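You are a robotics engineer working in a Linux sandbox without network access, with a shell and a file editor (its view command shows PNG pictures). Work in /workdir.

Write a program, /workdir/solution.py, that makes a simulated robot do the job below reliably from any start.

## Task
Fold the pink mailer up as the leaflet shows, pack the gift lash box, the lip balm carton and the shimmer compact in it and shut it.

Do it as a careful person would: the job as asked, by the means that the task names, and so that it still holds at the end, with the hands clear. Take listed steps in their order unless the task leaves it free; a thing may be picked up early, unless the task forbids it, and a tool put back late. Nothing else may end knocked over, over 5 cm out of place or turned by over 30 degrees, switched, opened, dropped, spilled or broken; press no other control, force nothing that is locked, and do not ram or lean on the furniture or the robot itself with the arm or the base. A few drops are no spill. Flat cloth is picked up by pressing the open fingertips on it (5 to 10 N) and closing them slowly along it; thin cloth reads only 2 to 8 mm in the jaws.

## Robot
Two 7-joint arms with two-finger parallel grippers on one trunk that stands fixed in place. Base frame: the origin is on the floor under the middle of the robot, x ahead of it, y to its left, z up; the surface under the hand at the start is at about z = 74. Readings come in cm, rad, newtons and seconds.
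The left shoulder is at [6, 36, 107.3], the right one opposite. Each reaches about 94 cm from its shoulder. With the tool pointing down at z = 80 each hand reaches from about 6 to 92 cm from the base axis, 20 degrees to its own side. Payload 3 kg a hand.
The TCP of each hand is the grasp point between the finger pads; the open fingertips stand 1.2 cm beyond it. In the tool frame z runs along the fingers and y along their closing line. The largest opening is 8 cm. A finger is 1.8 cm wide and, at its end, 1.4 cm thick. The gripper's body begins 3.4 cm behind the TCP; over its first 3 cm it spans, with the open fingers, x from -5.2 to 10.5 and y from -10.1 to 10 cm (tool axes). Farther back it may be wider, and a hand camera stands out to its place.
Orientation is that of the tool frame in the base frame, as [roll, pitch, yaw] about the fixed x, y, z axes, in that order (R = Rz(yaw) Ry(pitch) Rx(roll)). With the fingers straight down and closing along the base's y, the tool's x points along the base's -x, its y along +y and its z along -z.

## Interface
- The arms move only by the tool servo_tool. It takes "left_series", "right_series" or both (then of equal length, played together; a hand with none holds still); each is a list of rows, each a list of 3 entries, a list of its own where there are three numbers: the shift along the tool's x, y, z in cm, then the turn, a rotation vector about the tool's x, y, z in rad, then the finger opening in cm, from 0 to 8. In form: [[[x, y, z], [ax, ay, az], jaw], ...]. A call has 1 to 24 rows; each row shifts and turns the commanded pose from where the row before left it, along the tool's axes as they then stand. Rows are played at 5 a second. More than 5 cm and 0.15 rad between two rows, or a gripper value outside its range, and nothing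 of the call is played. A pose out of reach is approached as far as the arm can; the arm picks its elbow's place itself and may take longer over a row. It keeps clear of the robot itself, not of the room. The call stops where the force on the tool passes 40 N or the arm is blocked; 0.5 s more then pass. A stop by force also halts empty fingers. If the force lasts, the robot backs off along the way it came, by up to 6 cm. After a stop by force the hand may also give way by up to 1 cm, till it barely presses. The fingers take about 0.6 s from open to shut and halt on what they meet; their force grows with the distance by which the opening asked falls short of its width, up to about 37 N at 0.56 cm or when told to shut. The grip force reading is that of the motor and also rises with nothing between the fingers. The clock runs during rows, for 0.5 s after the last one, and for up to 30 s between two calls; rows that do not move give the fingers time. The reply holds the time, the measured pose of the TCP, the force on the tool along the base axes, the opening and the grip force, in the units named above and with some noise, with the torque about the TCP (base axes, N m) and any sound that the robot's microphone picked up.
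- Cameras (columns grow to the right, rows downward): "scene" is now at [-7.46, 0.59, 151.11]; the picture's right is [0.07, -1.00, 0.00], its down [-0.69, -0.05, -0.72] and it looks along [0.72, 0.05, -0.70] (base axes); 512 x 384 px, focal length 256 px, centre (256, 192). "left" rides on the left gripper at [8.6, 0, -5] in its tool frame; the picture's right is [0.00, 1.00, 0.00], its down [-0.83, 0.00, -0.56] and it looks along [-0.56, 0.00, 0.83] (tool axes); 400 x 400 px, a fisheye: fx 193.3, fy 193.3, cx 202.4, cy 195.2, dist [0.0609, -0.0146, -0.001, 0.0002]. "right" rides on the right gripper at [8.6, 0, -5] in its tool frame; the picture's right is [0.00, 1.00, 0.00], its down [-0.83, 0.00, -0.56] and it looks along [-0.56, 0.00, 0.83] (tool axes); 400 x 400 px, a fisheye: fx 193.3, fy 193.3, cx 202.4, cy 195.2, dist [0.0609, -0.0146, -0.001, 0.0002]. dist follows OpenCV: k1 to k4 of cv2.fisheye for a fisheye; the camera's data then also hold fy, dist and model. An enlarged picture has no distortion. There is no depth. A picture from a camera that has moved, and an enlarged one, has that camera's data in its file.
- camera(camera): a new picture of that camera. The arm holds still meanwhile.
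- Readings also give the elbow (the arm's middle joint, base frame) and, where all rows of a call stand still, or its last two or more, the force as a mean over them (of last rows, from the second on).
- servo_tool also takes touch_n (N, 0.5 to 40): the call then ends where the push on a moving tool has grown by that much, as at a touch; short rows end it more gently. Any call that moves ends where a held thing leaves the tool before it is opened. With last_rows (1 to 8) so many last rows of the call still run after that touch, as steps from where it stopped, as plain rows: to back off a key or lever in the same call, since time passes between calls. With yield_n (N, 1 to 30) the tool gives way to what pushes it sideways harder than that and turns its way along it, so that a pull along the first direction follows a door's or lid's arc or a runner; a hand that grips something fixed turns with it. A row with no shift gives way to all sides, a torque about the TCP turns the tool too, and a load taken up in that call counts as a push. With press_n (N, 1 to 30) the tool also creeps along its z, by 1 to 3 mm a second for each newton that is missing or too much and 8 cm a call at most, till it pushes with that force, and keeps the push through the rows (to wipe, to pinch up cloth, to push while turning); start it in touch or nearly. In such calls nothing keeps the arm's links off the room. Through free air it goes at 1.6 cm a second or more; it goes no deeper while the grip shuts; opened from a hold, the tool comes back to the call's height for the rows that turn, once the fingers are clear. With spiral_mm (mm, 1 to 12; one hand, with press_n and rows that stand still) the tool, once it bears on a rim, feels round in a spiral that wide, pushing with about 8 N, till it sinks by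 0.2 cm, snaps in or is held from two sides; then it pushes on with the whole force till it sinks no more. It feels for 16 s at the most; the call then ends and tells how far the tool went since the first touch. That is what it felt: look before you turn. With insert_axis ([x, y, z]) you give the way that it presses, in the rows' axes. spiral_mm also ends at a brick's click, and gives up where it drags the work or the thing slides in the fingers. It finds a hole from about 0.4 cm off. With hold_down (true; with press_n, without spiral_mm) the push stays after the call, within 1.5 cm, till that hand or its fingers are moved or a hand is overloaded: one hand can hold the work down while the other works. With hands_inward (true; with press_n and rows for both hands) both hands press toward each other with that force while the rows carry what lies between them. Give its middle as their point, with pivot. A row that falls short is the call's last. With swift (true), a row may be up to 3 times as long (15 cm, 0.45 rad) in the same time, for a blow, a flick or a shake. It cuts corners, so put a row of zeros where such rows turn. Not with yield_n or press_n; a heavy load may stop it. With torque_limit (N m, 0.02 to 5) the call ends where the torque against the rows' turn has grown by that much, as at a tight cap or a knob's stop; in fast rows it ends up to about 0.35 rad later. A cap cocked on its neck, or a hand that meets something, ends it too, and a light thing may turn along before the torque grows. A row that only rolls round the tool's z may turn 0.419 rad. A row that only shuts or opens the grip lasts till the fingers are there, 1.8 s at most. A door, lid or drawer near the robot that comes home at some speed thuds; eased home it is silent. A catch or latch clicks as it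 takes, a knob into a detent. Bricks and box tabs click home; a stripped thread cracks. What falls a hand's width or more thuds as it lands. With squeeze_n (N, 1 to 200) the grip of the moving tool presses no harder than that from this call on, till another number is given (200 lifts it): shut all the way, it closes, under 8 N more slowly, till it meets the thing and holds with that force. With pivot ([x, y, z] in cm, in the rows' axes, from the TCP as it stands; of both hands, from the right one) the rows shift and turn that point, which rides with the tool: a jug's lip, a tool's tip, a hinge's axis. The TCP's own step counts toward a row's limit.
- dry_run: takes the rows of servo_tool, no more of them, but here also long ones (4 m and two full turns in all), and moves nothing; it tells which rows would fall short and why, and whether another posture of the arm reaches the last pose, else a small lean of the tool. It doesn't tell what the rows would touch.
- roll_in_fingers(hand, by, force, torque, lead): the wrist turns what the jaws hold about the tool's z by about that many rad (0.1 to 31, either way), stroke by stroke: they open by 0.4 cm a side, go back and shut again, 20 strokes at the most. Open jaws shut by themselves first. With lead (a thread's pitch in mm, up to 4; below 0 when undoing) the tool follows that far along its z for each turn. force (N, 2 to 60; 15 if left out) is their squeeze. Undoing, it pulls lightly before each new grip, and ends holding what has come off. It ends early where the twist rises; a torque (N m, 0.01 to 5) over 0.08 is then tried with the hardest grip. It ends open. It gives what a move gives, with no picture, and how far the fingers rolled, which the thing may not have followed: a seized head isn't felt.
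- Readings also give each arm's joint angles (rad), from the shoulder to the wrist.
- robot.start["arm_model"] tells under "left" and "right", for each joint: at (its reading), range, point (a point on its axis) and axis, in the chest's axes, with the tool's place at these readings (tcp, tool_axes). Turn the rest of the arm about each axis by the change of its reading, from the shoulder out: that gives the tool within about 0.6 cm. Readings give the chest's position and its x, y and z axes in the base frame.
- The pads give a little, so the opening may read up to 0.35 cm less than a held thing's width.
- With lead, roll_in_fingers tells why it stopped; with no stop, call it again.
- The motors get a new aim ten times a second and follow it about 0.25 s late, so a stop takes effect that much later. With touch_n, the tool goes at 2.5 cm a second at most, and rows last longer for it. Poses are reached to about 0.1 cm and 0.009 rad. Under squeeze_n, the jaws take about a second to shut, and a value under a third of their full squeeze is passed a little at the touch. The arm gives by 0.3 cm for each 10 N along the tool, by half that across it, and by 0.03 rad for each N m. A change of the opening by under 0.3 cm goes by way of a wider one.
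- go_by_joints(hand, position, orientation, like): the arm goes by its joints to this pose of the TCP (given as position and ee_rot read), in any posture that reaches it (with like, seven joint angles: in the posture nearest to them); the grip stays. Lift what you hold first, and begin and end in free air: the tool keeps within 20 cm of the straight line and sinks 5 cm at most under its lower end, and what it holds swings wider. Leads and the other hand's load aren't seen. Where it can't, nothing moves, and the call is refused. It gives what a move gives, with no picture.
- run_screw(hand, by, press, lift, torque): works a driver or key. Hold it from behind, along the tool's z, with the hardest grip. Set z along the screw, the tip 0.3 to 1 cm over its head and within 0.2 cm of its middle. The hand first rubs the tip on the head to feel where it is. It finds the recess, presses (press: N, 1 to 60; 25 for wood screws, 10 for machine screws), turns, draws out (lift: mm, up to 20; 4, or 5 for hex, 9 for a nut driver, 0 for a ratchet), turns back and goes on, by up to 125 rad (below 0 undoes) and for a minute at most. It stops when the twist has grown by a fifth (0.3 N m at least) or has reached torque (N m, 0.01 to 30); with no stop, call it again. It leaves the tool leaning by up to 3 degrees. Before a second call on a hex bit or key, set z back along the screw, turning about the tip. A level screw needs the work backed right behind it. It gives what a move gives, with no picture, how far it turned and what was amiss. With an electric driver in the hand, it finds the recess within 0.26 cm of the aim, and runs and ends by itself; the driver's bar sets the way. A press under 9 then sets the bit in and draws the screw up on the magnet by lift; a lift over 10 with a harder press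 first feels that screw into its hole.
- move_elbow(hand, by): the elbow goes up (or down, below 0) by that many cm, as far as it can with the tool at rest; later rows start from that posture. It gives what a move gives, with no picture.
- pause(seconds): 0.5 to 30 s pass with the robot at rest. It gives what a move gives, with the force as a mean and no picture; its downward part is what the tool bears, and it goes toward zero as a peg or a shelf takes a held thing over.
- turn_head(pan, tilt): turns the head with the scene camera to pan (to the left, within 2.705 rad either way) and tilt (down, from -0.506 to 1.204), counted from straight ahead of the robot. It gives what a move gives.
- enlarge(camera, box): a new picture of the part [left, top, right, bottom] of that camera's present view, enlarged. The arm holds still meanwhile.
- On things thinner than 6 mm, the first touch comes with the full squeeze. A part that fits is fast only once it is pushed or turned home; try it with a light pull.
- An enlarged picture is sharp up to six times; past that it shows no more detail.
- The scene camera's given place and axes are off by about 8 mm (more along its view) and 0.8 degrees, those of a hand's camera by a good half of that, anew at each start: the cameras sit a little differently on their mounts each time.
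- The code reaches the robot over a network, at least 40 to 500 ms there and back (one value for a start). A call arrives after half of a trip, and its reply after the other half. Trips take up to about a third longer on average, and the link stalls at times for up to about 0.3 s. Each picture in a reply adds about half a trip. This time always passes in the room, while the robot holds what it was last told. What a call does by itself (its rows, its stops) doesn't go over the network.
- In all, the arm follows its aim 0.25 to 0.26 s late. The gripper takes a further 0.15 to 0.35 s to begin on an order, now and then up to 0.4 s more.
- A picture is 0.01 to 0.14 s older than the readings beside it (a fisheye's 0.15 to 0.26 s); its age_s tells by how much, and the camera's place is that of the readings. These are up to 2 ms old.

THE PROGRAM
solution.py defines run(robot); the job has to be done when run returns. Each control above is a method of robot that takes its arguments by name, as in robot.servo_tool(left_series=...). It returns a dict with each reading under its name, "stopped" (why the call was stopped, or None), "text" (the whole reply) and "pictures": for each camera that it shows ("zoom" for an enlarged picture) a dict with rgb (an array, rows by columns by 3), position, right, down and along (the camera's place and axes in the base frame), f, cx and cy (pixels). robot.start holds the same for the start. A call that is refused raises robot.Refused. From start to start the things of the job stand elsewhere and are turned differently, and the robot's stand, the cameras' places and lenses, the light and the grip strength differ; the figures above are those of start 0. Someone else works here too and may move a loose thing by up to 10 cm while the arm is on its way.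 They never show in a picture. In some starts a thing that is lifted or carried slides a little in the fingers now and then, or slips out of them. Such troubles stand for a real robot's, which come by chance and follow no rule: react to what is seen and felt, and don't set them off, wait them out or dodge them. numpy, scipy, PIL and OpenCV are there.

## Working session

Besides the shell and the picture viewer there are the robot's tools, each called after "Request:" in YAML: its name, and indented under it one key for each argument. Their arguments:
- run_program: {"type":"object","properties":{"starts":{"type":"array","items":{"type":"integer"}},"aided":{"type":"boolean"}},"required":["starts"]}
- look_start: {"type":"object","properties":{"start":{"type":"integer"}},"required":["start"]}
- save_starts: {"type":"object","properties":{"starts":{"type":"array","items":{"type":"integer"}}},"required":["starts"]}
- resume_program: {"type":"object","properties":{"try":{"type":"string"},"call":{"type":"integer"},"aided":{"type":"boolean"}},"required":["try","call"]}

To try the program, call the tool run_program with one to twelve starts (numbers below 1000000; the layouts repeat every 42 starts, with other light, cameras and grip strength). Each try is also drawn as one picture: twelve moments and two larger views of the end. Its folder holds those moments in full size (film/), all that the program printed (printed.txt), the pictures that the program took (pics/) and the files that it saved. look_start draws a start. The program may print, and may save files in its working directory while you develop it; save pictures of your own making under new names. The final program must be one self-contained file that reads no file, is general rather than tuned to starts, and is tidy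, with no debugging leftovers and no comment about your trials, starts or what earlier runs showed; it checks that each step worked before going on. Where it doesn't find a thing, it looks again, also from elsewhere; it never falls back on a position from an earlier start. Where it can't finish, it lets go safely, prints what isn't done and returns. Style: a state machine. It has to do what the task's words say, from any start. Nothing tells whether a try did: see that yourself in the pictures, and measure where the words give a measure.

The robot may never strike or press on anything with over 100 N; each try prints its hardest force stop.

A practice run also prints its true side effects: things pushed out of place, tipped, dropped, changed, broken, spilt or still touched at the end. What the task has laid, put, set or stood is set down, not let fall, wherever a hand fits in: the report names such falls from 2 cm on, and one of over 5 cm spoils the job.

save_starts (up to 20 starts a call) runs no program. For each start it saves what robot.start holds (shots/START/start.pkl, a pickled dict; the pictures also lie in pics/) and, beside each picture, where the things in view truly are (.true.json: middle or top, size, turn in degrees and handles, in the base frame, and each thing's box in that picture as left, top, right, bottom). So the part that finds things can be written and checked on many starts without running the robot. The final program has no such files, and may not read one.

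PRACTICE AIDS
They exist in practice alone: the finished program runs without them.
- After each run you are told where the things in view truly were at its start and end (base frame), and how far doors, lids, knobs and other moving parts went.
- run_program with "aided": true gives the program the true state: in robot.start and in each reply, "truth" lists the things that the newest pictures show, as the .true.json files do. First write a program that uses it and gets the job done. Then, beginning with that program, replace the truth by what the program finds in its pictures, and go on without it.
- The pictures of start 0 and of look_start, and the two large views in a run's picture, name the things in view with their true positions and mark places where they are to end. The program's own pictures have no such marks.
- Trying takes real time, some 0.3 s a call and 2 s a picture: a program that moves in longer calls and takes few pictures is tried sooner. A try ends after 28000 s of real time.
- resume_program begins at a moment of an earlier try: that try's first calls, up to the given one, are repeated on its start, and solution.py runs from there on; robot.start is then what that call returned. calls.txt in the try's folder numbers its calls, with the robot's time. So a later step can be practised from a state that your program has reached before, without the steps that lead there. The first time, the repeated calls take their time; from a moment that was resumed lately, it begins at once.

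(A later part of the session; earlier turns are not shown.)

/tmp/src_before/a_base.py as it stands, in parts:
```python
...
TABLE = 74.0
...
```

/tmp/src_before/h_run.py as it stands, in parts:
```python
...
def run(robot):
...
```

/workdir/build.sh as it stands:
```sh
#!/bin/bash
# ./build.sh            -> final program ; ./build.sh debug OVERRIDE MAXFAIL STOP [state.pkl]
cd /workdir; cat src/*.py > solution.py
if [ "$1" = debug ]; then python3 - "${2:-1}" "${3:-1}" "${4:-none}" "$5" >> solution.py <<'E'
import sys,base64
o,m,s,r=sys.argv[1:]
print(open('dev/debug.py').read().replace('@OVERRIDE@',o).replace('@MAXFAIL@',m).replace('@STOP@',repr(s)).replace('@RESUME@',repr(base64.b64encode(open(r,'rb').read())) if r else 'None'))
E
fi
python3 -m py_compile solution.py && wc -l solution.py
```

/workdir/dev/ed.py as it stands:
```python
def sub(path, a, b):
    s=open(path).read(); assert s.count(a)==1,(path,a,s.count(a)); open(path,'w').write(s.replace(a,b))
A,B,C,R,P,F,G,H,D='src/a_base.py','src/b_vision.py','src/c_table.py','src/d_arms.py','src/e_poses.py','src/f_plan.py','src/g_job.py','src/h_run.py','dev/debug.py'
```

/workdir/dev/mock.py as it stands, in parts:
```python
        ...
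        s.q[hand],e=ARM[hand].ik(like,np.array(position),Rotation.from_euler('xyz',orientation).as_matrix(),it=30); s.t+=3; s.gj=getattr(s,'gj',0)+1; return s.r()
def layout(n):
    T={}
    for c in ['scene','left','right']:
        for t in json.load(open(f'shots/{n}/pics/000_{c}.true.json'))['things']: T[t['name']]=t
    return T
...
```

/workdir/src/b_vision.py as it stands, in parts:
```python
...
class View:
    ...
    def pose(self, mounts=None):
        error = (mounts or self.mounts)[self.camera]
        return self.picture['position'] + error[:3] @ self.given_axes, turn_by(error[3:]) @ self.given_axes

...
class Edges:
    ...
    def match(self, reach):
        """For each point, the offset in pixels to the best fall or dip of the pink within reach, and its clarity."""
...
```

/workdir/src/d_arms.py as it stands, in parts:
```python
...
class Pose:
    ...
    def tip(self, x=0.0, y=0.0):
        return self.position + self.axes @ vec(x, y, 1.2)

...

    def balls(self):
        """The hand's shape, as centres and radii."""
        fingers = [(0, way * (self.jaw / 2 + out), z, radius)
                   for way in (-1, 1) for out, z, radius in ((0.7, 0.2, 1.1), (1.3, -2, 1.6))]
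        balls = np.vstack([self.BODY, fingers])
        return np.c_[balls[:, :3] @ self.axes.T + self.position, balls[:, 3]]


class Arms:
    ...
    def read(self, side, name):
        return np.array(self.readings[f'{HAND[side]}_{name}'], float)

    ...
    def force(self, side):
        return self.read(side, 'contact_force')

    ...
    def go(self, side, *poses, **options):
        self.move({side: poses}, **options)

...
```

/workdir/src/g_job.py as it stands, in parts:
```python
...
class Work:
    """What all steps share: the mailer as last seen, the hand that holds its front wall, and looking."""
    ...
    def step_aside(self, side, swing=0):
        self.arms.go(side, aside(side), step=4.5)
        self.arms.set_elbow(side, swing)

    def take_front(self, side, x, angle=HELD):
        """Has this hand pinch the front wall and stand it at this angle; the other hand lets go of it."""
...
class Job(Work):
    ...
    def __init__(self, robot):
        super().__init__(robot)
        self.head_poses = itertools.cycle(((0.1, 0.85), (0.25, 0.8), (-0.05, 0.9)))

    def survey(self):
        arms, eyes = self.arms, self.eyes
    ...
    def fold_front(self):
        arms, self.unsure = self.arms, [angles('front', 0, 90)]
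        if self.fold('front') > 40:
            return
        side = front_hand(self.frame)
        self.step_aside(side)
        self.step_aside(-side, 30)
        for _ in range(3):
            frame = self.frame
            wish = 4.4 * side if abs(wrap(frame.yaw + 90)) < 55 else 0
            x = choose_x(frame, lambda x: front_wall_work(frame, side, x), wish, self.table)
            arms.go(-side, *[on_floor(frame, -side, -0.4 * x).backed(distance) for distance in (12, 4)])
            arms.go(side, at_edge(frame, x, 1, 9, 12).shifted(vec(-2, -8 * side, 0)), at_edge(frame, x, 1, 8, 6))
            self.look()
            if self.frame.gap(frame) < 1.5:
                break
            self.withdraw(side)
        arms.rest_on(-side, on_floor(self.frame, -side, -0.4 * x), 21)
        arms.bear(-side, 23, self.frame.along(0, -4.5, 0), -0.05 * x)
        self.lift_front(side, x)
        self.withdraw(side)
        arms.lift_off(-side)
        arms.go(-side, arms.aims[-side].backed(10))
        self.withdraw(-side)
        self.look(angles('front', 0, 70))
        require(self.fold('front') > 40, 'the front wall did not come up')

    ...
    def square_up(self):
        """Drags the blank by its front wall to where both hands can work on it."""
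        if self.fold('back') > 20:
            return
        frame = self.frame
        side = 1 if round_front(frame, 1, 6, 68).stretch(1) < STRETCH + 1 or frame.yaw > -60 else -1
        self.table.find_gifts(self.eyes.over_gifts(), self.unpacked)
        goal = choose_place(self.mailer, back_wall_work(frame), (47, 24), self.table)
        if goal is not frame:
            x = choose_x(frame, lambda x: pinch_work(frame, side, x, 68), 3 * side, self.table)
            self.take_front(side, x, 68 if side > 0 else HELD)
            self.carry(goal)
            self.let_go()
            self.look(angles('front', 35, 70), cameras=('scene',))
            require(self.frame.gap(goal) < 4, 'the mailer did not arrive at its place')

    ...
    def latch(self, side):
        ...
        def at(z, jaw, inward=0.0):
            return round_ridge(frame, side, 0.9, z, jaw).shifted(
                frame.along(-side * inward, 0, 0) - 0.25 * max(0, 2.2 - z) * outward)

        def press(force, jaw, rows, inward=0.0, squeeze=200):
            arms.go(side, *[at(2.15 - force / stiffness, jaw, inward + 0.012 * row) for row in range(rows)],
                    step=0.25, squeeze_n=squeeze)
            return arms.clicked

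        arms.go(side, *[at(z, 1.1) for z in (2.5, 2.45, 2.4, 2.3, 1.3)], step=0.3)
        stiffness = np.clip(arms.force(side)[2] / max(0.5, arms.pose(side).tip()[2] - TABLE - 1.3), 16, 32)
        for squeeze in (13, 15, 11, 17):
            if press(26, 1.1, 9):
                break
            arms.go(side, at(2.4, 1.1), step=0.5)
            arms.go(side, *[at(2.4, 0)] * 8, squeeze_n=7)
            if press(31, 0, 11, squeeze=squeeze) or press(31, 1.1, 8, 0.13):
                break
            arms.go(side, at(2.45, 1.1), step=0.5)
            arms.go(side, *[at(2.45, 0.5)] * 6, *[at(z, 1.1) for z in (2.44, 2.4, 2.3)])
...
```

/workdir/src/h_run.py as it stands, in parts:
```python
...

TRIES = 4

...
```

```bash
cd /workdir && FRONT=1 N=8 Q='take_front|carry' python3 dev/mock.py 40; cat dev/debug.py | head -80
```

```text
take_front:89 ('r', array([ 0.9,  0.7,  0.1,  1.6, -0.5,  1.1,  0.9]))
take_front:90 ('r', array([ 0.9,  0.8,  0.1,  1.6, -0.5,  1. ,  0.9]))
take_front:91 ('r', array([ 0.9,  0.8,  0.1,  1.6, -0.5,  1. ,  0.9]))
carry:126 ('r', array([ 0.9,  0.7,  0.2,  1.9, -0.9,  0.6,  0.2]))
carry:126 ('r', array([ 0.9,  0.7,  0.2,  1.9, -0.9,  0.6,  0.3]))
40 (55,7,-158) t97 n33 gj3
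      take_front:89 gap 10.8 gap -6.8 [2 7] L[-0.1 -0.   0.2  2.6  0.   0.6 -0.4] R[ 0.9  0.7  0.1  1.7 -0.5  1.1  0.9]
      take_front:90 gap 8.0 gap -4.0 [2 7] L[-0.1 -0.   0.2  2.6  0.   0.6 -0.4] R[ 0.9  0.7  0.1  1.6 -0.5  1.1  0.9]
      take_front:91 gap 6.9 gap -2.9 [4 3] L[-0.1 -0.   0.2  2.6  0.   0.6 -0.4] R[ 0.9  0.8  0.1  1.6 -0.5  1.   0.9]
      step_aside:78 gap 3.8 gap 0.2 [4 3] L[-0.2 -0.2  0.2  2.6  0.1  0.6 -0.4] R[ 0.9  0.8  0.1  1.6 -0.5  1.   0.9]
      take_front:90 handgap 3.0 
      take_front:91 handgap 2.7 
      take_front:89 handgap 2.4 
      fold_front:206r err 1.5 [ 2.9 -1.1 -2.3  1.9 -0.3  0.5 -1.5]

# ======== debug layer (never in the final program)
import pickle, traceback, time as _time
np.set_printoptions(precision=2, suppress=True, linewidth=200)
OVERRIDE = @OVERRIDE@
MAXFAIL = @MAXFAIL@
STOP = @STOP@
TN = {'front wall': 'front', 'back wall': 'back', 'lid': 'lid', 'tuck flap': 'tuck'}
for _h in ('left', 'right'):
    TN.update({f'{_h} front ear': f'{_h} front ear', f'{_h} back ear': f'{_h} back ear', f'{_h} outer wall': f'{_h} outer',
               f'{_h} wall top': f'{_h} ridge', f'{_h} inner wall': f'{_h} inner', f'{_h} lid wing': f'{_h} wing'})
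PIV = {'back wall': (0, 6.4), 'front wall': (0, -6.4), 'left outer wall': (-10.33, 0), 'right outer wall': (10.33, 0)}
RESUME = @RESUME@
RESUME = RESUME and pickle.loads(__import__('base64').b64decode(RESUME))
class D: done = 0; T = {}; fresh = {}; n = 0; looks = 0; views = None; fails = 0; job = None
def sh(name): return ''.join(w[0] for w in name.split()) if ' ' in name else 'LID' if name == 'lid' else name[:2]
def fr(f): return f'({f.x:.1f},{f.y:.1f},{f.yaw:.1f})'
_call = Arms.call
def call(self, control, **k):
    D.n += 1; r = _call(self, control, **k)
    if 'left_position' in r:
        with open('joints.txt', 'a') as f: print(D.n, *[round(float(v), 3) for h in ('left', 'right') for n in ('joint angles', 'contact_force') for v in r[f'{h}_{n}']], file=f)
    D.text = r['text']
    t = r.get('truth')
    if t and r.get('pictures'):
        for x in (t.get('things', []) if isinstance(t, dict) else t): D.T[x['name']] = x; D.fresh[x['name']] = x
    for l in r['text'].splitlines():
        if l.startswith('heard'): print(f'  #{D.n}', l[:80])
    if r.get('stopped') and 'as much as was asked' not in r['stopped']: print(f'  #{D.n} STOP', r['stopped'][:110])
    return r
Arms.call = call
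_move = Arms.move
def move(self, paths, step=3.0, **o):
    import sys
    f = sys._getframe(1)
    while f.f_code.co_name in ('go', 'grip', 'move', 'move2', 'feel'): f = f.f_back
    try: _move(self, paths, step, **o)
    finally:
        for s in paths:
            p = self.pose(s); g = paths[s][-1]; e = p.position - g.position; F = self.force(s)
            a = np.degrees(Rotation.from_matrix(p.axes.T @ g.axes).magnitude())
            if np.linalg.norm(e) > 1.3 and np.linalg.norm(F) < 6 and 'touch_n' not in o: print('   text:', *[l[:200] for l in D.text.splitlines() if not l.startswith(('left_', 'right_', 'time', 'chest', 'head', 'truth'))][:4])
            hot = np.linalg.norm(F) > 33 or (np.linalg.norm(F) < 6 and (np.linalg.norm(e) > 0.45 or a > 2.5) and 'touch_n' not in o)
            print(('!' if hot else '.') + f' #{D.n} {f.f_code.co_name}:{f.f_lineno} {HAND[s][0]} e{e} {a:.0f}d F{np.round(F)} w{self.width(s):.2f}/{float(self.read(s, "finger_force")):.0f}'
                  + (f' q{np.round(self.read(s, "joint angles"), 1)}' if hot else ''))
Arms.move = move
def true_mailer(m):
    T = D.fresh
    if 'pink mailer' not in T: return None, {}
    c = T['pink mailer']; A = [(0, 0)]; B = [c['centre'][:2]]; yaw = c['yaw']
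    for n, x in T.items():
        if n[12:] in PIV: A.append(PIV[n[12:]]); B.append(x['pivot'][:2])
    A = np.array(A, float); B = np.array(B); a = A - A.mean(0); b = B - B.mean(0)
    if len(A) > 2: yaw += np.clip(wrap(np.degrees(np.arctan2((a[:, 0] * b[:, 1] - a[:, 1] * b[:, 0]).sum(), (a * b).sum())) - yaw), -.5, .5)
    folds = {TN[n[12:]]: x['now'] for n, x in T.items() if n[12:] in TN and 'now' in x}
    return Frame(*(B.mean(0) - turn(UP, yaw)[:2, :2] @ A.mean(0)), yaw), folds
_round = Eyes.round_mailer
def round_mailer(self, m):
    D.fresh = {}; D.views = _round(self, m); return D.views
Eyes.round_mailer = round_mailer
_follow = follow_mailer
def follow_mailer(mailer, views, doubts, loose, cameras=()):
    import sys
    if len(views) == 1: return _follow(mailer, views, doubts, loose, cameras)
    f = sys._getframe(2); G, folds = true_mailer(mailer); D.looks += 1; mounts = {k: v.copy() for k, v in views[0].mounts.items()}
    pickle.dump(dict(views=[(v.picture, v.camera, v.arms) for v in views], mounts=mounts, frame=(mailer.frame.x, mailer.frame.y, mailer.frame.yaw),
                     folds=mailer.folds, doubts=doubts, loose=loose, cameras=cameras, true=G and (G.x, G.y, G.yaw), true_folds=folds, things=dict(D.fresh),
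                     where=f.f_code.co_name, call=D.n), open(f'look{D.looks:02d}.pkl', 'wb'))
    t = _time.process_time()
    m = _follow(mailer, views, doubts, loose, cameras)
    out = f'L{D.looks} #{D.n} t{D.job.arms.readings["time_s"]:.0f} {f.f_code.co_name} a{agreement(m, views):.2f} {_time.process_time() - t:.0f}s '
    dn = [n for c in doubts for n in c[0]]
    if G:
        out += f'{fr(G)} err{np.r_[G.to_local(m.frame.origin)[:2], wrap(m.frame.yaw - G.yaw)]} '
        out += ' '.join(f'{sh(n)}={a:.0f}' + (f'({m.folds[n]:.0f})' if abs(m.folds[n] - a) > 4 else '') for n, a in folds.items() if abs(m.folds[n] - a) > 4 or n in ('front', 'back', 'lid') or n in dn) + ' |' + ' '.join(f'{sh(n)}~{m.folds[n]:.0f}' for n in dn if n not in folds)
        if OVERRIDE:
            m = m.but({n: a for n, a in folds.items() if abs(m.folds[n] - a) > 5 and (n in loose or abs(a) > 8) and not (n == 'front' and D.job.holder)}, G if G.gap(m.frame) > 0.5 else None)
    else: out += fr(m.frame) + ' ' + ' '.join(f'{sh(n)}={a:.0f}' for n, a in m.folds.items() if abs(a) > 2)
    print(out); return m
class Halt(Exception): pass
```

```bash
cd /workdir && python3 - <<'E'
exec(open('dev/ed.py').read())
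sub(G,"""3 * side, self.table)
            self.take_front(side, x, 68""","""3 * side, self.table)
            self.step_aside(-side)
            self.take_front(side, x, 68""")
E
nproc; for i in 0 1 2 3; do (FRONT=1 N=2 python3 dev/mock.py $(seq $i 4 41) > /tmp/f$i.txt 2>&1 &) ; done; sleep 100; cat /tmp/f[0-3].txt | cut -c1-150
```

```text
2
0 (69,25,-5) t109 n35 gj5
4 (49,5,-26) t102 n33 gj4
8 (56,13,-14) t99 n34 gj3
12 (53,27,-149) t110 n34 gj6
      lift_front:248 gap 2.6 gap 1.4 [2 1] L[ 0.2  0.3 -0.1  2.6  0.1  0.3 -1. ] R[ 1.   1.2 -0.4  1.1  1.2  1.  -2. ]
      lift_front:250 gap 2.3 gap 1.7 [2 1] L[ 0.1  0.3 -0.   2.6  0.2  0.3 -1.2] R[ 1.   1.2 -0.4  1.1  1.2  1.  -2. ]
16 (40,17,-67) t96 n33 gj3
      fold_front:201r err 2.1 [ 0.3 -0.7  0.1  3.   0.1  0.8  0.1]
      fold_front:201r lim -0.0 [ 0.1 -0.8 -0.   3.  -0.   0.9 -0.1]
20 (59,1,-4) t106 n35 gj4
24 (55,10,-55) t96 n33 gj3
28 (51,16,-84) t96 n34 gj3
32 (46,30,-62) t103 n34 gj5
36 (47,10,-104) t102 n34 gj4
      lift_front:248 gap 5.2 gap -1.2 [0 7] L[ 0.9  0.8 -0.6  2.   0.9  1.2 -2.9] R[ 0.4  0.5  0.4  2.2 -0.5  0.5  1.5]
      lift_front:250 gap 5.1 gap -1.1 [0 7] L[ 0.9  0.8 -0.6  2.   0.9  1.2 -2.9] R[ 0.5  0.5  0.4  2.2 -0.5  0.5  1.6]
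40 (55,7,-158) t98 n34 gj3
      fold_front:206r err 1.5 [ 2.9 -1.1 -2.3  1.9 -0.3  0.5 -1.5]
      fold_front:206r lim -0.0 [ 2.8 -1.  -2.3  1.9 -0.2  0.5 -1.5]
1 (56,10,-86) t97 n34 gj3
5 (44,10,-59) t96 n33 gj3
      lift_front:248 gap 1.6 gap 2.4 [1 7] L[ 1.   0.6 -0.6  2.3  1.3  1.  -2.8] R[ 0.5  0.5  0.3  2.3 -0.3  0.4  0.5]
      fold_front:201r lim -0.0 [ 0.1 -0.7  0.   3.   0.   0.8 -0.1]
9 (59,-0,-11) t105 n35 gj4
13 (53,20,20) t105 n35 gj4
17 (41,29,-74) t97 n34 gj3
      fold_front:201r lim -0.0 [ 0.2 -0.8  0.1  3.   0.1  0.9  0.1]
21 (45,14,-39) t100 n33 gj4
25 (62,16,17) t106 n35 gj4
29 (43,26,-84) t97 n35 gj3
33 (53,21,-74) t98 n33 gj4
37 (57,8,43) t110 n36 gj4
      fold_front:206l err 4.5 [ 2.9 -0.8 -2.5  2.4  0.2 -0.5 -0.9]
      fold_front:200l err 1.0 [ 2.9 -0.7 -2.5  2.5  0.1 -0.5 -0.8]
41 (65,-4,-21) t105 n34 gj4
      lift_front:248 gap 1.5 gap 2.5 [2 3] L[ 0.8  1.  -0.5  1.4  1.3  1.1 -2.2] R[ 0.4  0.6  0.1  1.9 -0.1  0.6 -0.7]
2 (54,25,-91) t98 n35 gj3
6 (60,22,-53) t102 n33 gj5
10 (54,12,-85) t97 n34 gj3
14 (56,10,-59) t99 n33 gj4
18 (49,9,-86) t96 n34 gj3
22 (59,16,-46) t97 n33 gj3
26 (55,11,28) t104 n35 gj3
30 (52,3,8) t106 n35 gj4
34 (59,-8,-19) t106 n35 gj4
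      fold_front:206l err 3.0 [ 2.9 -1.2 -2.3  1.7 -0.3  0.5 -1.4]
      lift_off:189l err 0.7 [ 2.9 -1.2 -2.2  1.7 -0.4  0.5 -1.3]
38 (50,18,-107) t96 n34 gj4
      fold_front:201l err 5.1 [-0.1 -0.4  0.2  3.   0.2  0.4 -0.4]
      lift_front:251l err 2.5 [-0.5 -0.3  0.8  3.   0.6  0.4 -0.7]
3 (53,16,-73) t95 n33 gj3
7 (52,6,-105) t103 n33 gj6
      fold_front:206r lim -0.0 [ 2.9 -1.1 -2.2  1.9 -0.3  0.6 -1.6]
      lift_off:189r lim -0.0 [ 2.9 -1.1 -2.3  1.9 -0.3  0.6 -1.6]
11 (64,21,-61) t102 n33 gj5
15 (52,14,-82) t96 n34 gj3
19 (60,14,-68) t93 n33 gj2
23 (64,1,-25) t104 n34 gj4
27 (55,8,-87) t100 n34 gj4
      fold_front:200l err 0.8 [ 1.8 -0.1 -1.7  2.4  0.1  1.  -1.3]
31 (62,10,26) t107 n35 gj4
      take_front:89r err 0.5 [ 0.3  1.3  0.4  0.5 -0.   1.4 -3.1]
35 (57,24,-71) t100 n34 gj4
39 (56,5,-66) t96 n33 gj3
```

```bash
cd /workdir && for s in 94 127 171 91; do echo == $s; grep -E " latch:| press:|heard" runs/070_start$s/printed.txt | sed 's/ q\[.*//' | cut -c1-90; done
```

```text
== 94
. #190 latch:1577 r e[-0.09 -0.08 -0.04] 0d F[ 0. -1.  0.] w0.91/10
. #191 latch:1597 r e[0.13 0.14 0.93] 1d F[-2.  1. 14.] w1.16/0
. #192 press:1593 r e[0.27 0.23 1.65] 1d F[-2. -4. 28.] w1.14/1
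. #193 latch:1602 r e[-0.1  -0.04  0.04] 0d F[-1.  1. -1.] w1.13/1
. #194 latch:1603 r e[-0.06 -0.06  0.07] 0d F[ 1. -4. -1.] w0.91/15
  #195 heard: click, click
. #195 press:1593 r e[0.31 0.14 1.86] 1d F[-2. -6. 32.] w0.95/13
. #196 press:1593 r e[0.25 0.24 1.54] 1d F[ 0. -1. 23.] w1.44/0
. #197 latch:1609 r e[-0.12 -0.03  0.  ] 0d F[ 0.  0. -0.] w3.04/0
. #225 latch:1577 l e[-0.09 -0.22  0.21] 1d F[-3. -5.  6.] w1.77/20
. #226 latch:1585 l e[-0.09  0.01  0.21] 1d F[-1. -2.  5.] w1.76/20
. #227 latch:1597 l e[0.18 0.07 0.86] 1d F[ 0.  2. 17.] w1.56/11
. #228 press:1593 l e[0.29 0.15 1.3 ] 1d F[-0.  5. 29.] w1.56/11
. #229 latch:1602 l e[-0.13  0.06 -0.14] 0d F[2. 3. 0.] w1.50/11
. #230 latch:1603 l e[-0.13  0.06 -0.16] 0d F[3. 3. 0.] w1.50/6
! #231 press:1593 l e[0.31 0.15 1.57] 1d F[-0.  6. 37.] w1.46/12
! #232 press:1593 l e[0.36 0.24 1.54] 1d F[-0.  8. 36.] w1.34/7
. #233 latch:1606 l e[-0.16  0.12 -0.17] 0d F[ 2.  4. -0.] w1.31/6
. #234 latch:1607 l e[-0.16  0.05  0.2 ] 0d F[-4.  0.  5.] w1.32/7
. #235 press:1593 l e[0.27 0.09 1.3 ] 1d F[-1.  2. 31.] w1.33/7
. #236 latch:1602 l e[-0.13  0.08 -0.2 ] 0d F[-1. -3. -3.] w1.32/6
. #237 latch:1603 l e[-0.11  0.11 -0.18] 0d F[ 1.  0. -3.] w1.26/6
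! #238 press:1593 l e[0.44 0.24 1.56] 1d F[-0.  0.  3.] w0.96/7
. #265 latch:1577 l e[-0.11  0.03 -0.07] 1d F[0. 2. 2.] w0.94/15
  #266 heard: click, click
. #266 latch:1597 l e[ 0.12 -0.06  0.67] 1d F[-2.  0. 18.] w1.17/1
. #267 press:1593 l e[ 0.14 -0.01  0.77] 1d F[-2.  1. 23.] w1.19/2
. #268 press:1593 l e[0.11 0.   0.79] 1d F[-6.  1. 23.] w1.36/0
. #269 latch:1609 l e[-0.26  0.03 -0.13] 0d F[-0.  0.  1.] w2.98/0
  #326 heard: thud
== 127
. #196 latch:1577 r e[0.01 0.37 0.4 ] 1d F[-1.  5.  4.] w1.73/17
. #197 latch:1585 r e[ 0.09 -0.11  0.26] 0d F[-0. -2.  4.] w1.02/15
. #198 latch:1597 r e[0.17 0.17 0.98] 1d F[-0. -2. 19.] w1.27/5
. #199 press:1593 r e[0.26 0.16 1.42] 1d F[-3. -3. 26.] w1.34/7
. #200 latch:1602 r e[ 0.   -0.07 -0.12] 0d F[-2.  0. -1.] w1.16/1
. #201 latch:1603 r e[ 0.04 -0.14 -0.04] 0d F[-0. -3. -0.] w0.91/6
. #202 press:1593 r e[0.34 0.06 1.63] 1d F[-2. -7. 30.] w0.92/13
. #203 press:1593 r e[0.38 0.11 1.61] 1d F[-4. -8. 32.] w1.16/2
. #204 latch:1606 r e[-0.11 -0.04 -0.07] 0d F[0. 1. 0.] w1.15/1
. #205 latch:1607 r e[-0.03 -0.   -0.01] 0d F[-0.  0.  3.] w1.16/1
. #206 press:1593 r e[0.24 0.16 1.35] 1d F[-1. -2. 26.] w1.25/3
. #207 latch:1602 r e[ 0.01 -0.06 -0.13] 0d F[ 0.  2. -0.] w1.14/1
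. #208 latch:1603 r e[ 0.07 -0.11 -0.07] 0d F[ 0. -3.  0.] w0.91/7
. #209 press:1593 r e[0.4  0.05 1.58] 1d F[ 2. -5. 27.] w0.91/14
  #210 heard: click, click
. #210 press:1593 r e[0.34 0.11 1.43] 1d F[ 2. -3. 24.] w1.15/2
. #211 press:1593 r e[0.29 0.14 1.22] 1d F[ 3. -1. 20.] w1.41/0
. #212 latch:1609 r e[-0.03 -0.23 -0.03] 0d F[ 1.  0. -0.] w3.00/0
. #240 latch:1577 l e[-0.06 -0.37  0.14] 1d F[ 0. -7.  3.] w2.06/20
. #241 latch:1585 l e[-0.05 -0.05  0.15] 1d F[ 0. -1.  4.] w1.97/24
! #242 latch:1597 l e[ 0.17 -0.08  1.39] 1d F[-3. -0. 33.] w1.94/23
! #243 press:1593 l e[0.26 0.02 1.58] 1d F[-4.  1. 36.] w1.95/23
. #244 latch:1602 l e[-0.01  0.05  0.26] 0d F[-1. -1.  6.] w1.77/19
. #245 latch:1603 l e[-0.01  0.08  0.26] 0d F[-0.  2.  5.] w1.76/6
. #246 press:1593 l e[0.26 0.21 1.27] 1d F[-3.  6. 30.] w1.66/12
! #247 press:1593 l e[0.23 0.33 1.29] 1d F[ 0. 10. 32.] w1.51/12
. #248 latch:1606 l e[-0.16  0.17 -0.17] 0d F[3. 4. 0.] w1.43/11
. #249 latch:1607 l e[-0.1   0.07  0.1 ] 0d F[-1.  2.  3.] w1.43/9
. #250 press:1593 l e[0.2  0.17 1.09] 1d F[-2.  4. 26.] w1.42/9
. #251 latch:1602 l e[-0.14  0.13 -0.13] 0d F[ 2.  4. -0.] w1.35/6
. #252 latch:1603 l e[-0.12  0.12 -0.11] 0d F[ 2.  3. -0.] w1.34/7
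. #253 press:1593 l e[0.17 0.32 1.32] 1d F[-1.  7. 31.] w1.08/14
  #254 heard: click, click
. #254 press:1593 l e[0.26 0.38 1.1 ] 1d F[ 3. 11. 24.] w1.17/2
. #255 press:1593 l e[0.2  0.26 0.94] 1d F[ 2.  8. 20.] w1.37/0
. #256 latch:1609 l e[-0.23  0.14 -0.01] 0d F[-0.  0. -0.] w3.03/0
== 171
. #192 latch:1577 r e[-0.08  0.81  1.26] 2d F[ 0. 11. 21.] w2.90/30
. #220 latch:1577 r e[-0.01  0.13  0.04] 0d F[1. 3. 0.] w0.88/20
. #221 latch:1585 r e[-0.02 -0.02  0.03] 0d F[ 0. -2.  0.] w0.88/20
. #222 latch:1597 r e[0.17 0.21 0.94] 1d F[ 1.  3. 14.] w1.13/0
. #223 press:1593 r e[0.31 0.25 1.62] 1d F[-4. -3. 31.] w1.12/1
. #224 latch:1602 r e[ 0.05 -0.03 -0.01] 0d F[-1.  2. -1.] w1.09/0
. #225 latch:1603 r e[ 0.06 -0.05 -0.  ] 0d F[1. 1. 0.] w0.92/6
. #226 press:1593 r e[0.38 0.2  1.93] 1d F[ 2. -2. 30.] w0.92/14
  #227 heard: click, click
. #227 press:1593 r e[0.43 0.23 1.77] 1d F[ 2. -1. 28.] w1.18/2
. #228 press:1593 r e[0.37 0.24 1.51] 1d F[ 5.  0. 23.] w1.38/0
. #229 latch:1609 r e[-0.05 -0.03  0.09] 0d F[ 0.  0. -0.] w2.94/0
. #265 latch:1577 l e[ 0.07 -0.26  0.33] 1d F[-1. -3.  9.] w1.68/33
. #266 latch:1585 l e[ 0.08 -0.14  0.34] 1d F[-2.  1. 10.] w1.64/32
. #267 latch:1597 l e[0.26 0.05 0.87] 1d F[-1.  5. 23.] w1.22/7
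. #268 press:1593 l e[0.28 0.14 0.99] 1d F[-1.  5. 26.] w1.21/7
. #269 latch:1602 l e[-0.02  0.13 -0.19] 0d F[ 1.  1. -4.] w1.24/6
. #270 latch:1603 l e[ 0.01  0.14 -0.11] 0d F[ 1.  1. -4.] w1.16/5
. #271 press:1593 l e[0.37 0.23 1.18] 1d F[-1.  9. 25.] w1.00/12
. #272 press:1593 l e[0.37 0.27 1.17] 1d F[-1.  9. 26.] w1.15/0
. #273 latch:1606 l e[ 0.05  0.19 -0.03] 0d F[-0.  4. -1.] w0.89/34
. #274 latch:1607 l e[0.04 0.17 0.12] 0d F[2. 3. 1.] w1.04/7
. #275 press:1593 l e[0.19 0.13 0.99] 1d F[-4.  4. 24.] w1.25/7
. #276 latch:1602 l e[-0.08  0.08 -0.18] 0d F[ 1.  3. -4.] w1.24/7
. #277 latch:1603 l e[-0.07  0.08 -0.18] 0d F[-0.  3. -4.] w1.24/7
  #278 heard: click, click
. #278 press:1593 l e[0.25 0.24 1.03] 1d F[-3.  8. 25.] w0.93/14
. #279 press:1593 l e[0.23 0.22 0.81] 1d F[-1.  6. 20.] w1.41/0
. #280 latch:1609 l e[0.09 0.1  0.09] 0d F[-0.  1.  0.] w3.02/0
== 91
. #191 latch:1577 r e[0.08 0.4  1.02] 1d F[ 2.  6. 16.] w2.12/32
. #192 latch:1585 r e[0.06 0.   0.92] 0d F[-2. -6. 16.] w1.88/29
. #193 latch:1585 r e[0.06 0.05 0.69] 1d F[-2. -2. 15.] w1.44/28
. #194 latch:1597 r e[ 0.1  -0.01  0.97] 0d F[-2. -6. 17.] w0.89/30
. #195 press:1593 r e[0.24 0.14 1.46] 1d F[-2. -3. 26.] w1.20/5
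. #198 latch:1602 r e[ 0.01 -0.08 -0.1 ] 0d F[ 1. -1. -2.] w1.17/2
. #199 latch:1603 r e[ 0.06 -0.11 -0.1 ] 0d F[ 0. -3. -1.] w0.92/8
. #200 press:1593 r e[0.37 0.08 1.71] 1d F[-1. -7. 32.] w0.94/12
  #201 heard: click, click
. #201 press:1593 r e[0.44 0.14 1.55] 1d F[ 1. -5. 29.] w1.12/3
. #202 press:1593 r e[0.39 0.17 1.33] 1d F[ 2. -3. 26.] w1.44/0
. #203 latch:1609 r e[ 0.01 -0.14 -0.08] 0d F[ 0. -0.  0.] w2.99/0
. #231 latch:1577 l e[-0.07 -0.01  0.25] 0d F[-1. -0.  6.] w0.92/23
. #232 latch:1597 l e[ 0.13 -0.07  0.89] 0d F[-2.  1. 20.] w1.21/6
. #233 press:1593 l e[0.22 0.02 1.18] 1d F[-1.  1. 29.] w1.20/6
. #234 latch:1602 l e[-0.07 -0.05 -0.14] 0d F[-0. -3. -4.] w1.17/4
. #237 latch:1603 l e[-0.01  0.02 -0.02] 0d F[-0.  2. -0.] w0.93/6
  #238 heard: click, click
. #238 press:1593 l e[0.36 0.07 1.18] 1d F[-3.  3. 27.] w0.93/11
. #239 press:1593 l e[0.31 0.05 1.02] 1d F[-2.  3. 25.] w1.45/0
. #240 latch:1609 l e[-0.05  0.01 -0.05] 0d F[0. 0. 0.] w3.07/0
```

```bash
cd /workdir && python3 - <<'E'
import glob,re,collections
L=collections.defaultdict(list)
for d in sorted(glob.glob('runs/0[5-9]*_start*')):
    n,s=map(int,re.match(r'runs/(\d+)_start(\d+)',d).groups())
    try: t=open(d+'/printed.txt').read()
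    except: continue
    if n>=55: L[s%42].append(f"{n}{'+' if 'packed and shut' in t else '-'}{t.count('Could not') or ''}")
for k in range(42): print(k,*L[k],end=' | ')
E
```

```text
0 56-3 57-2 59+ | 1 55+ 65-5 66-8 67-5 69+4 70+3 | 2 64+ 65+6 66+2 | 3 58- 64+ 65-5 66-5 67-7 69-6 70+2 | 4 56+ 68+ | 5 57-2 58-1 59+ 66-8 67+3 69-7 | 6 59+ | 7 55+ 68-4 69+1 70+4 | 8 59+ | 9 56+ 68+ | 10 56+ 68+ 70+3 | 11 56+ 61- 62- 63- 66+6 | 12 55+1 58- 68+1 69+ | 13 56-2 57-2 59-2 60-2 61- 62- 63- 68+3 69+1 | 14 59+1 | 15 59+ | 16 55+ 58- 66-6 67+8 | 17 56+1 68+1 | 18 64+ | 19 59+ | 20 64+2 | 21 64+1 | 22 56-2 57+ 68+ | 23 57+ 68+ | 24 64+ | 25 57-2 58-1 64+ 67-6 69+1 | 26 57+ 68+1 | 27 64+ | 28 64+1 | 29 57+2 58- 64+ | 30 71+ | 31 71+ | 32 71+1 | 33 71+ | 34 71+2 | 35 71+ | 36 71+ | 37 71+ | 38 71+ | 39 71+2 | 40 71-4 | 41 71+ | 
```

```bash
cd /workdir && cat > /tmp/grid.py <<'E'
import sys,subprocess,os
a=[f'{x},{y},{w}' for w in map(int,sys.argv[1:]) for x,y in ((46,4),(46,26),(55,15),(63,2),(63,25))]
subprocess.run(['python3','dev/mock.py',*a],env=dict(os.environ,FRONT='1',N='1',G='err|gap'))
E
(python3 /tmp/grid.py -175 -160 -140 -122 > /tmp/g0.txt 2>&1 &); python3 /tmp/grid.py 10 30 45 60 > /tmp/g1.txt 2>&1; sleep 15; cat /tmp/g0.txt /tmp/g1.txt | sed 's/ L\[.*//; s/ \[.*//; s/(.*gj[0-9]*//' | tr -s ' ' | tr '\n' ';' | sed 's/; / /g' | tr ';' '\n'
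```

```text
46,4,-175  fold_front:206r err 0.9
46,26,-175  fold_front:200r err 23.0
55,15,-175  fold_front:206r err 13.6
63,2,-175 
63,25,-175  lift_front:248 gap 4.5 gap -0.5
46,4,-160 
46,26,-160  lift_front:250 gap 2.0 gap 2.0
55,15,-160  lift_front:248 gap 1.2 gap 2.8
63,2,-160 
63,25,-160  lift_front:248 gap 3.2 gap 0.8
46,4,-140 
46,26,-140  lift_front:248 gap 0.1 gap 3.9
55,15,-140 
63,2,-140  lift_front:248 gap 0.2 gap 3.8
63,25,-140  lift_front:248 gap 0.5 gap 3.5
46,4,-122  fold_front:201l err 3.1
46,26,-122  fold_front:201l err 4.0
55,15,-122 
63,2,-122  lift_front:248 gap 0.3 gap 3.7
63,25,-122  withdraw:74r err 51.6
46,4,10 
46,26,10 
55,15,10 
63,2,10 
63,25,10 
46,4,30  fold_front:206l err 3.3
46,26,30 
55,15,30 
63,2,30  fold_front:206l err 10.5
63,25,30 
46,4,45  fold_front:200l err 9.9
46,26,45  fold_front:200l err 5.3
55,15,45 
63,2,45  withdraw:74l err 20.6
63,25,45  carry:126r err 50.0
46,4,60  fold_front:200l err 9.8
46,26,60  fold_front:200l err 12.9
55,15,60  fold_front:206l err 4.9
63,2,60  withdraw:74l err 21.5
63,25,60  withdraw:74r err 44.1
```

```bash
cd /workdir && python3 - <<'E'
s=open('dev/mock.py').read()
if 'SWING' not in s:
    s=s.replace("def layout(n):","if os.environ.get('SWING'):\n    _sa=Work.step_aside; Work.step_aside=lambda s,side,swing=0: _sa(s,side,int(os.environ['SWING']) if swing else 0)\ndef layout(n):")
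    open('dev/mock.py','w').write(s)
E
C="46,26,-175 55,15,-175 46,4,30 63,2,30 46,4,45 46,26,45 63,2,45 46,4,60 55,15,60 37 34 40 7"
for w in 0 15; do (SWING=$w FRONT=1 N=1 G='err|gap' python3 dev/mock.py $C > /tmp/s$w.txt 2>&1 &); done; sleep 45; for w in 0 15; do echo == $w; cat /tmp/s$w.txt | sed 's/ L\[.*//; s/(.*gj[0-9]*//' | tr -s ' ' | tr '\n' ';' | sed 's/; / /g' | tr ';' '\n'; done; FRONT=1 N=5 python3 dev/mock.py 63,25,-122 63,25,45 63,2,45 | cut -c1-150
```

```text
== 0
46,26,-175  lift_front:250 gap 5.0 gap -1.0 [2 2]
55,15,-175  lift_front:248 gap 1.8 gap 2.2 [2 2]
46,4,30  lift_front:248 gap 2.1 gap 1.9 [3 2]
63,2,30  lift_front:248 gap 5.5 gap -1.5 [2 2]
46,4,45  fold_front:206l err 8.4 [ 2.9 -0.9 -2.3 2.6 0.4 -0.6 -1. ]
46,26,45  fold_front:211l err 5.2 [ 1.5 -0.6 -1.7 3. 0.2 -0.4 -1.4]
63,2,45  lift_front:248 gap 7.7 gap -3.7 [2 2]
46,4,60  fold_front:200l err 7.4 [ 0.2 -0.6 0.2 3. 0.6 0.3 -0.5]
55,15,60  lift_front:248 gap 3.5 gap 0.5 [3 2]
37  lift_front:248 gap 5.2 gap -1.2 [2 2]
34 
40  lift_front:248 gap 1.3 gap 2.7 [3 2]
7  lift_front:248 gap 0.5 gap 3.5 [3 2]
== 15
46,26,-175  lift_front:250 gap 5.0 gap -1.0 [2 2]
55,15,-175  lift_front:248 gap 1.8 gap 2.2 [2 2]
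46,4,30  fold_front:206l err 2.4 [ 2.8 -0.9 -2.3 2.6 0.3 -0.6 -1.2]
63,2,30  lift_front:248 gap 6.3 gap -2.3 [2 2]
46,4,45  fold_front:206l err 8.4 [ 2.9 -0.9 -2.3 2.6 0.4 -0.6 -1. ]
46,26,45  fold_front:200l err 9.1 [ 1. -0.5 -1.3 3. 0.2 -0.1 -1.2]
63,2,45  lift_front:248 gap 9.8 gap -5.8 [2 2]
46,4,60  fold_front:200l err 10.3 [ 0.5 -0.5 -0.1 3. 0.1 0.1 -0.1]
55,15,60  fold_front:200l err 5.1 [ 2.7 -0.7 -2.4 2.7 0.3 -0.6 -0.7]
37  lift_front:248 gap 4.8 gap -0.8 [2 2]
34  lift_front:248 gap 1.2 gap 2.8 [2 3]
40  lift_front:248 gap 1.3 gap 2.7 [3 2]
7  lift_front:248 gap 0.5 gap 3.5 [3 2]
63,25,-122 (63,25,-122) t111 n34 gj7
      withdraw:74r err 51.6 [ 0.2  1.7 -0.3  0.1  0.8  2.5  0.6]
      fold_front:211r err 4.3 [ 0.6  1.6 -0.3  0.1  0.9  1.5 -1.6]
63,25,45 (63,25,45) t103 n36 gj2
      carry:126r err 50.0 [ 1.1  1.7  0.2  0.1  0.   2.4 -2.5]
      withdraw:74r err 43.4 [ 1.1  1.7 -0.1  0.1 -0.4  2.6 -0.5]
      let_go:115r err 43.1 [ 1.2  1.7 -0.2  0.1 -0.4  2.4 -0.5]
      let_go:113r err 29.6 [ 1.1  1.7 -0.2  0.1 -0.3  1.9 -0.4]
      stand_front:104r err 29.2 [ 1.1  1.7 -0.2  0.1 -0.3  1.9 -0.4]
63,2,45 (63,2,45) t112 n36 gj4
      withdraw:74l err 20.6 [ 2.9 -0.7 -2.4  1.6  2.7 -0.6 -3.1]
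      fold_front:206l err 14.6 [ 2.9 -0.9 -2.4  2.1  0.7 -0.4 -1.3]
      fold_front:200l err 14.0 [ 2.9 -0.8 -2.5  2.3  0.5 -0.4 -1. ]
      lift_front:248 gap 7.7 gap -3.7 [2 2] L[ 2.9 -1.1 -2.2  2.   1.  -0.5 -1.7] R[ 0.4  0.8  0.1  1.6 -0.1  0.8 -1.8]
      lift_front:250 gap 6.4 gap -2.4 [2 2] L[ 2.9 -1.1 -2.2  2.   1.  -0.5 -1.7] R[ 0.4  0.8  0.1  1.6 -0.   0.8 -1.8]
```

```bash
cd /workdir && python3 - <<'E'
exec(open('dev/ed.py').read())
sub(G,"""        def press(force, jaw, rows, inward=0.0, squeeze=200):
            arms.go(side, *[at(2.15 - force / stiffness, jaw, inward + 0.012 * row) for row in range(rows)],
                    step=0.25, squeeze_n=squeeze)
            return arms.clicked
""","""        def press(force, jaw, rows, inward=0.0, squeeze=200):
            z = 2.15 - force / np.mean(stiffnesses[-3:])
            arms.go(side, *[at(z, jaw, inward + 0.012 * row) for row in range(rows)], step=0.25, squeeze_n=squeeze)
            stiffnesses.append(arms.stiffness(side))
            return arms.clicked
""")
sub(G,"""        stiffness = np.clip(arms.force(side)[2] / max(0.5, arms.pose(side).tip()[2] - TABLE - 1.3), 16, 32)
""","""        stiffnesses = [arms.stiffness(side)]
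""")
sub(R,"""    def balls(self):
        \"\"\"The shape of both hands""","""    def stiffness(self, side):
        \"\"\"With how many newtons a hand that presses down does so for each cm that it stays above its aim.\"\"\"
        give = self.pose(side).position[2] - self.aims[side].position[2]
        return np.clip(self.force(side)[2] / max(0.5, give), 16, 32)

    def balls(self):
        \"\"\"The shape of both hands""")
sub(H,"TRIES = 4","TRIES = 5")
sub(G,"""(-0.05, 0.9)))
""","""(-0.05, 0.9)))
        self.elbow_swings = itertools.cycle((30, 30, 0))
""")
sub(G,"self.step_aside(-side, 30)","self.step_aside(-side, next(self.elbow_swings))")
E
cat dev/ed.py; N=1 python3 dev/mock.py 40; ./build.sh debug 0 14 none
```

```text
def sub(path, a, b):
    s=open(path).read(); assert s.count(a)==1,(path,a,s.count(a)); open(path,'w').write(s.replace(a,b))
A,B,C,R,P,F,G,H,D='src/a_base.py','src/b_vision.py','src/c_table.py','src/d_arms.py','src/e_poses.py','src/f_plan.py','src/g_job.py','src/h_run.py','dev/debug.py'
40 (55,7,-158) (47,24,-90) (52,22,-90) t923 n305 gj15
      latch:426 gap 7.4 gap -3.4 [2 3] L[ 0.3  0.4 -0.2  2.5  0.3  0.3 -0.1] R[ 0.8  0.7  0.1  1.8 -0.2  0.6 -0.5]
2031 solution.py
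```

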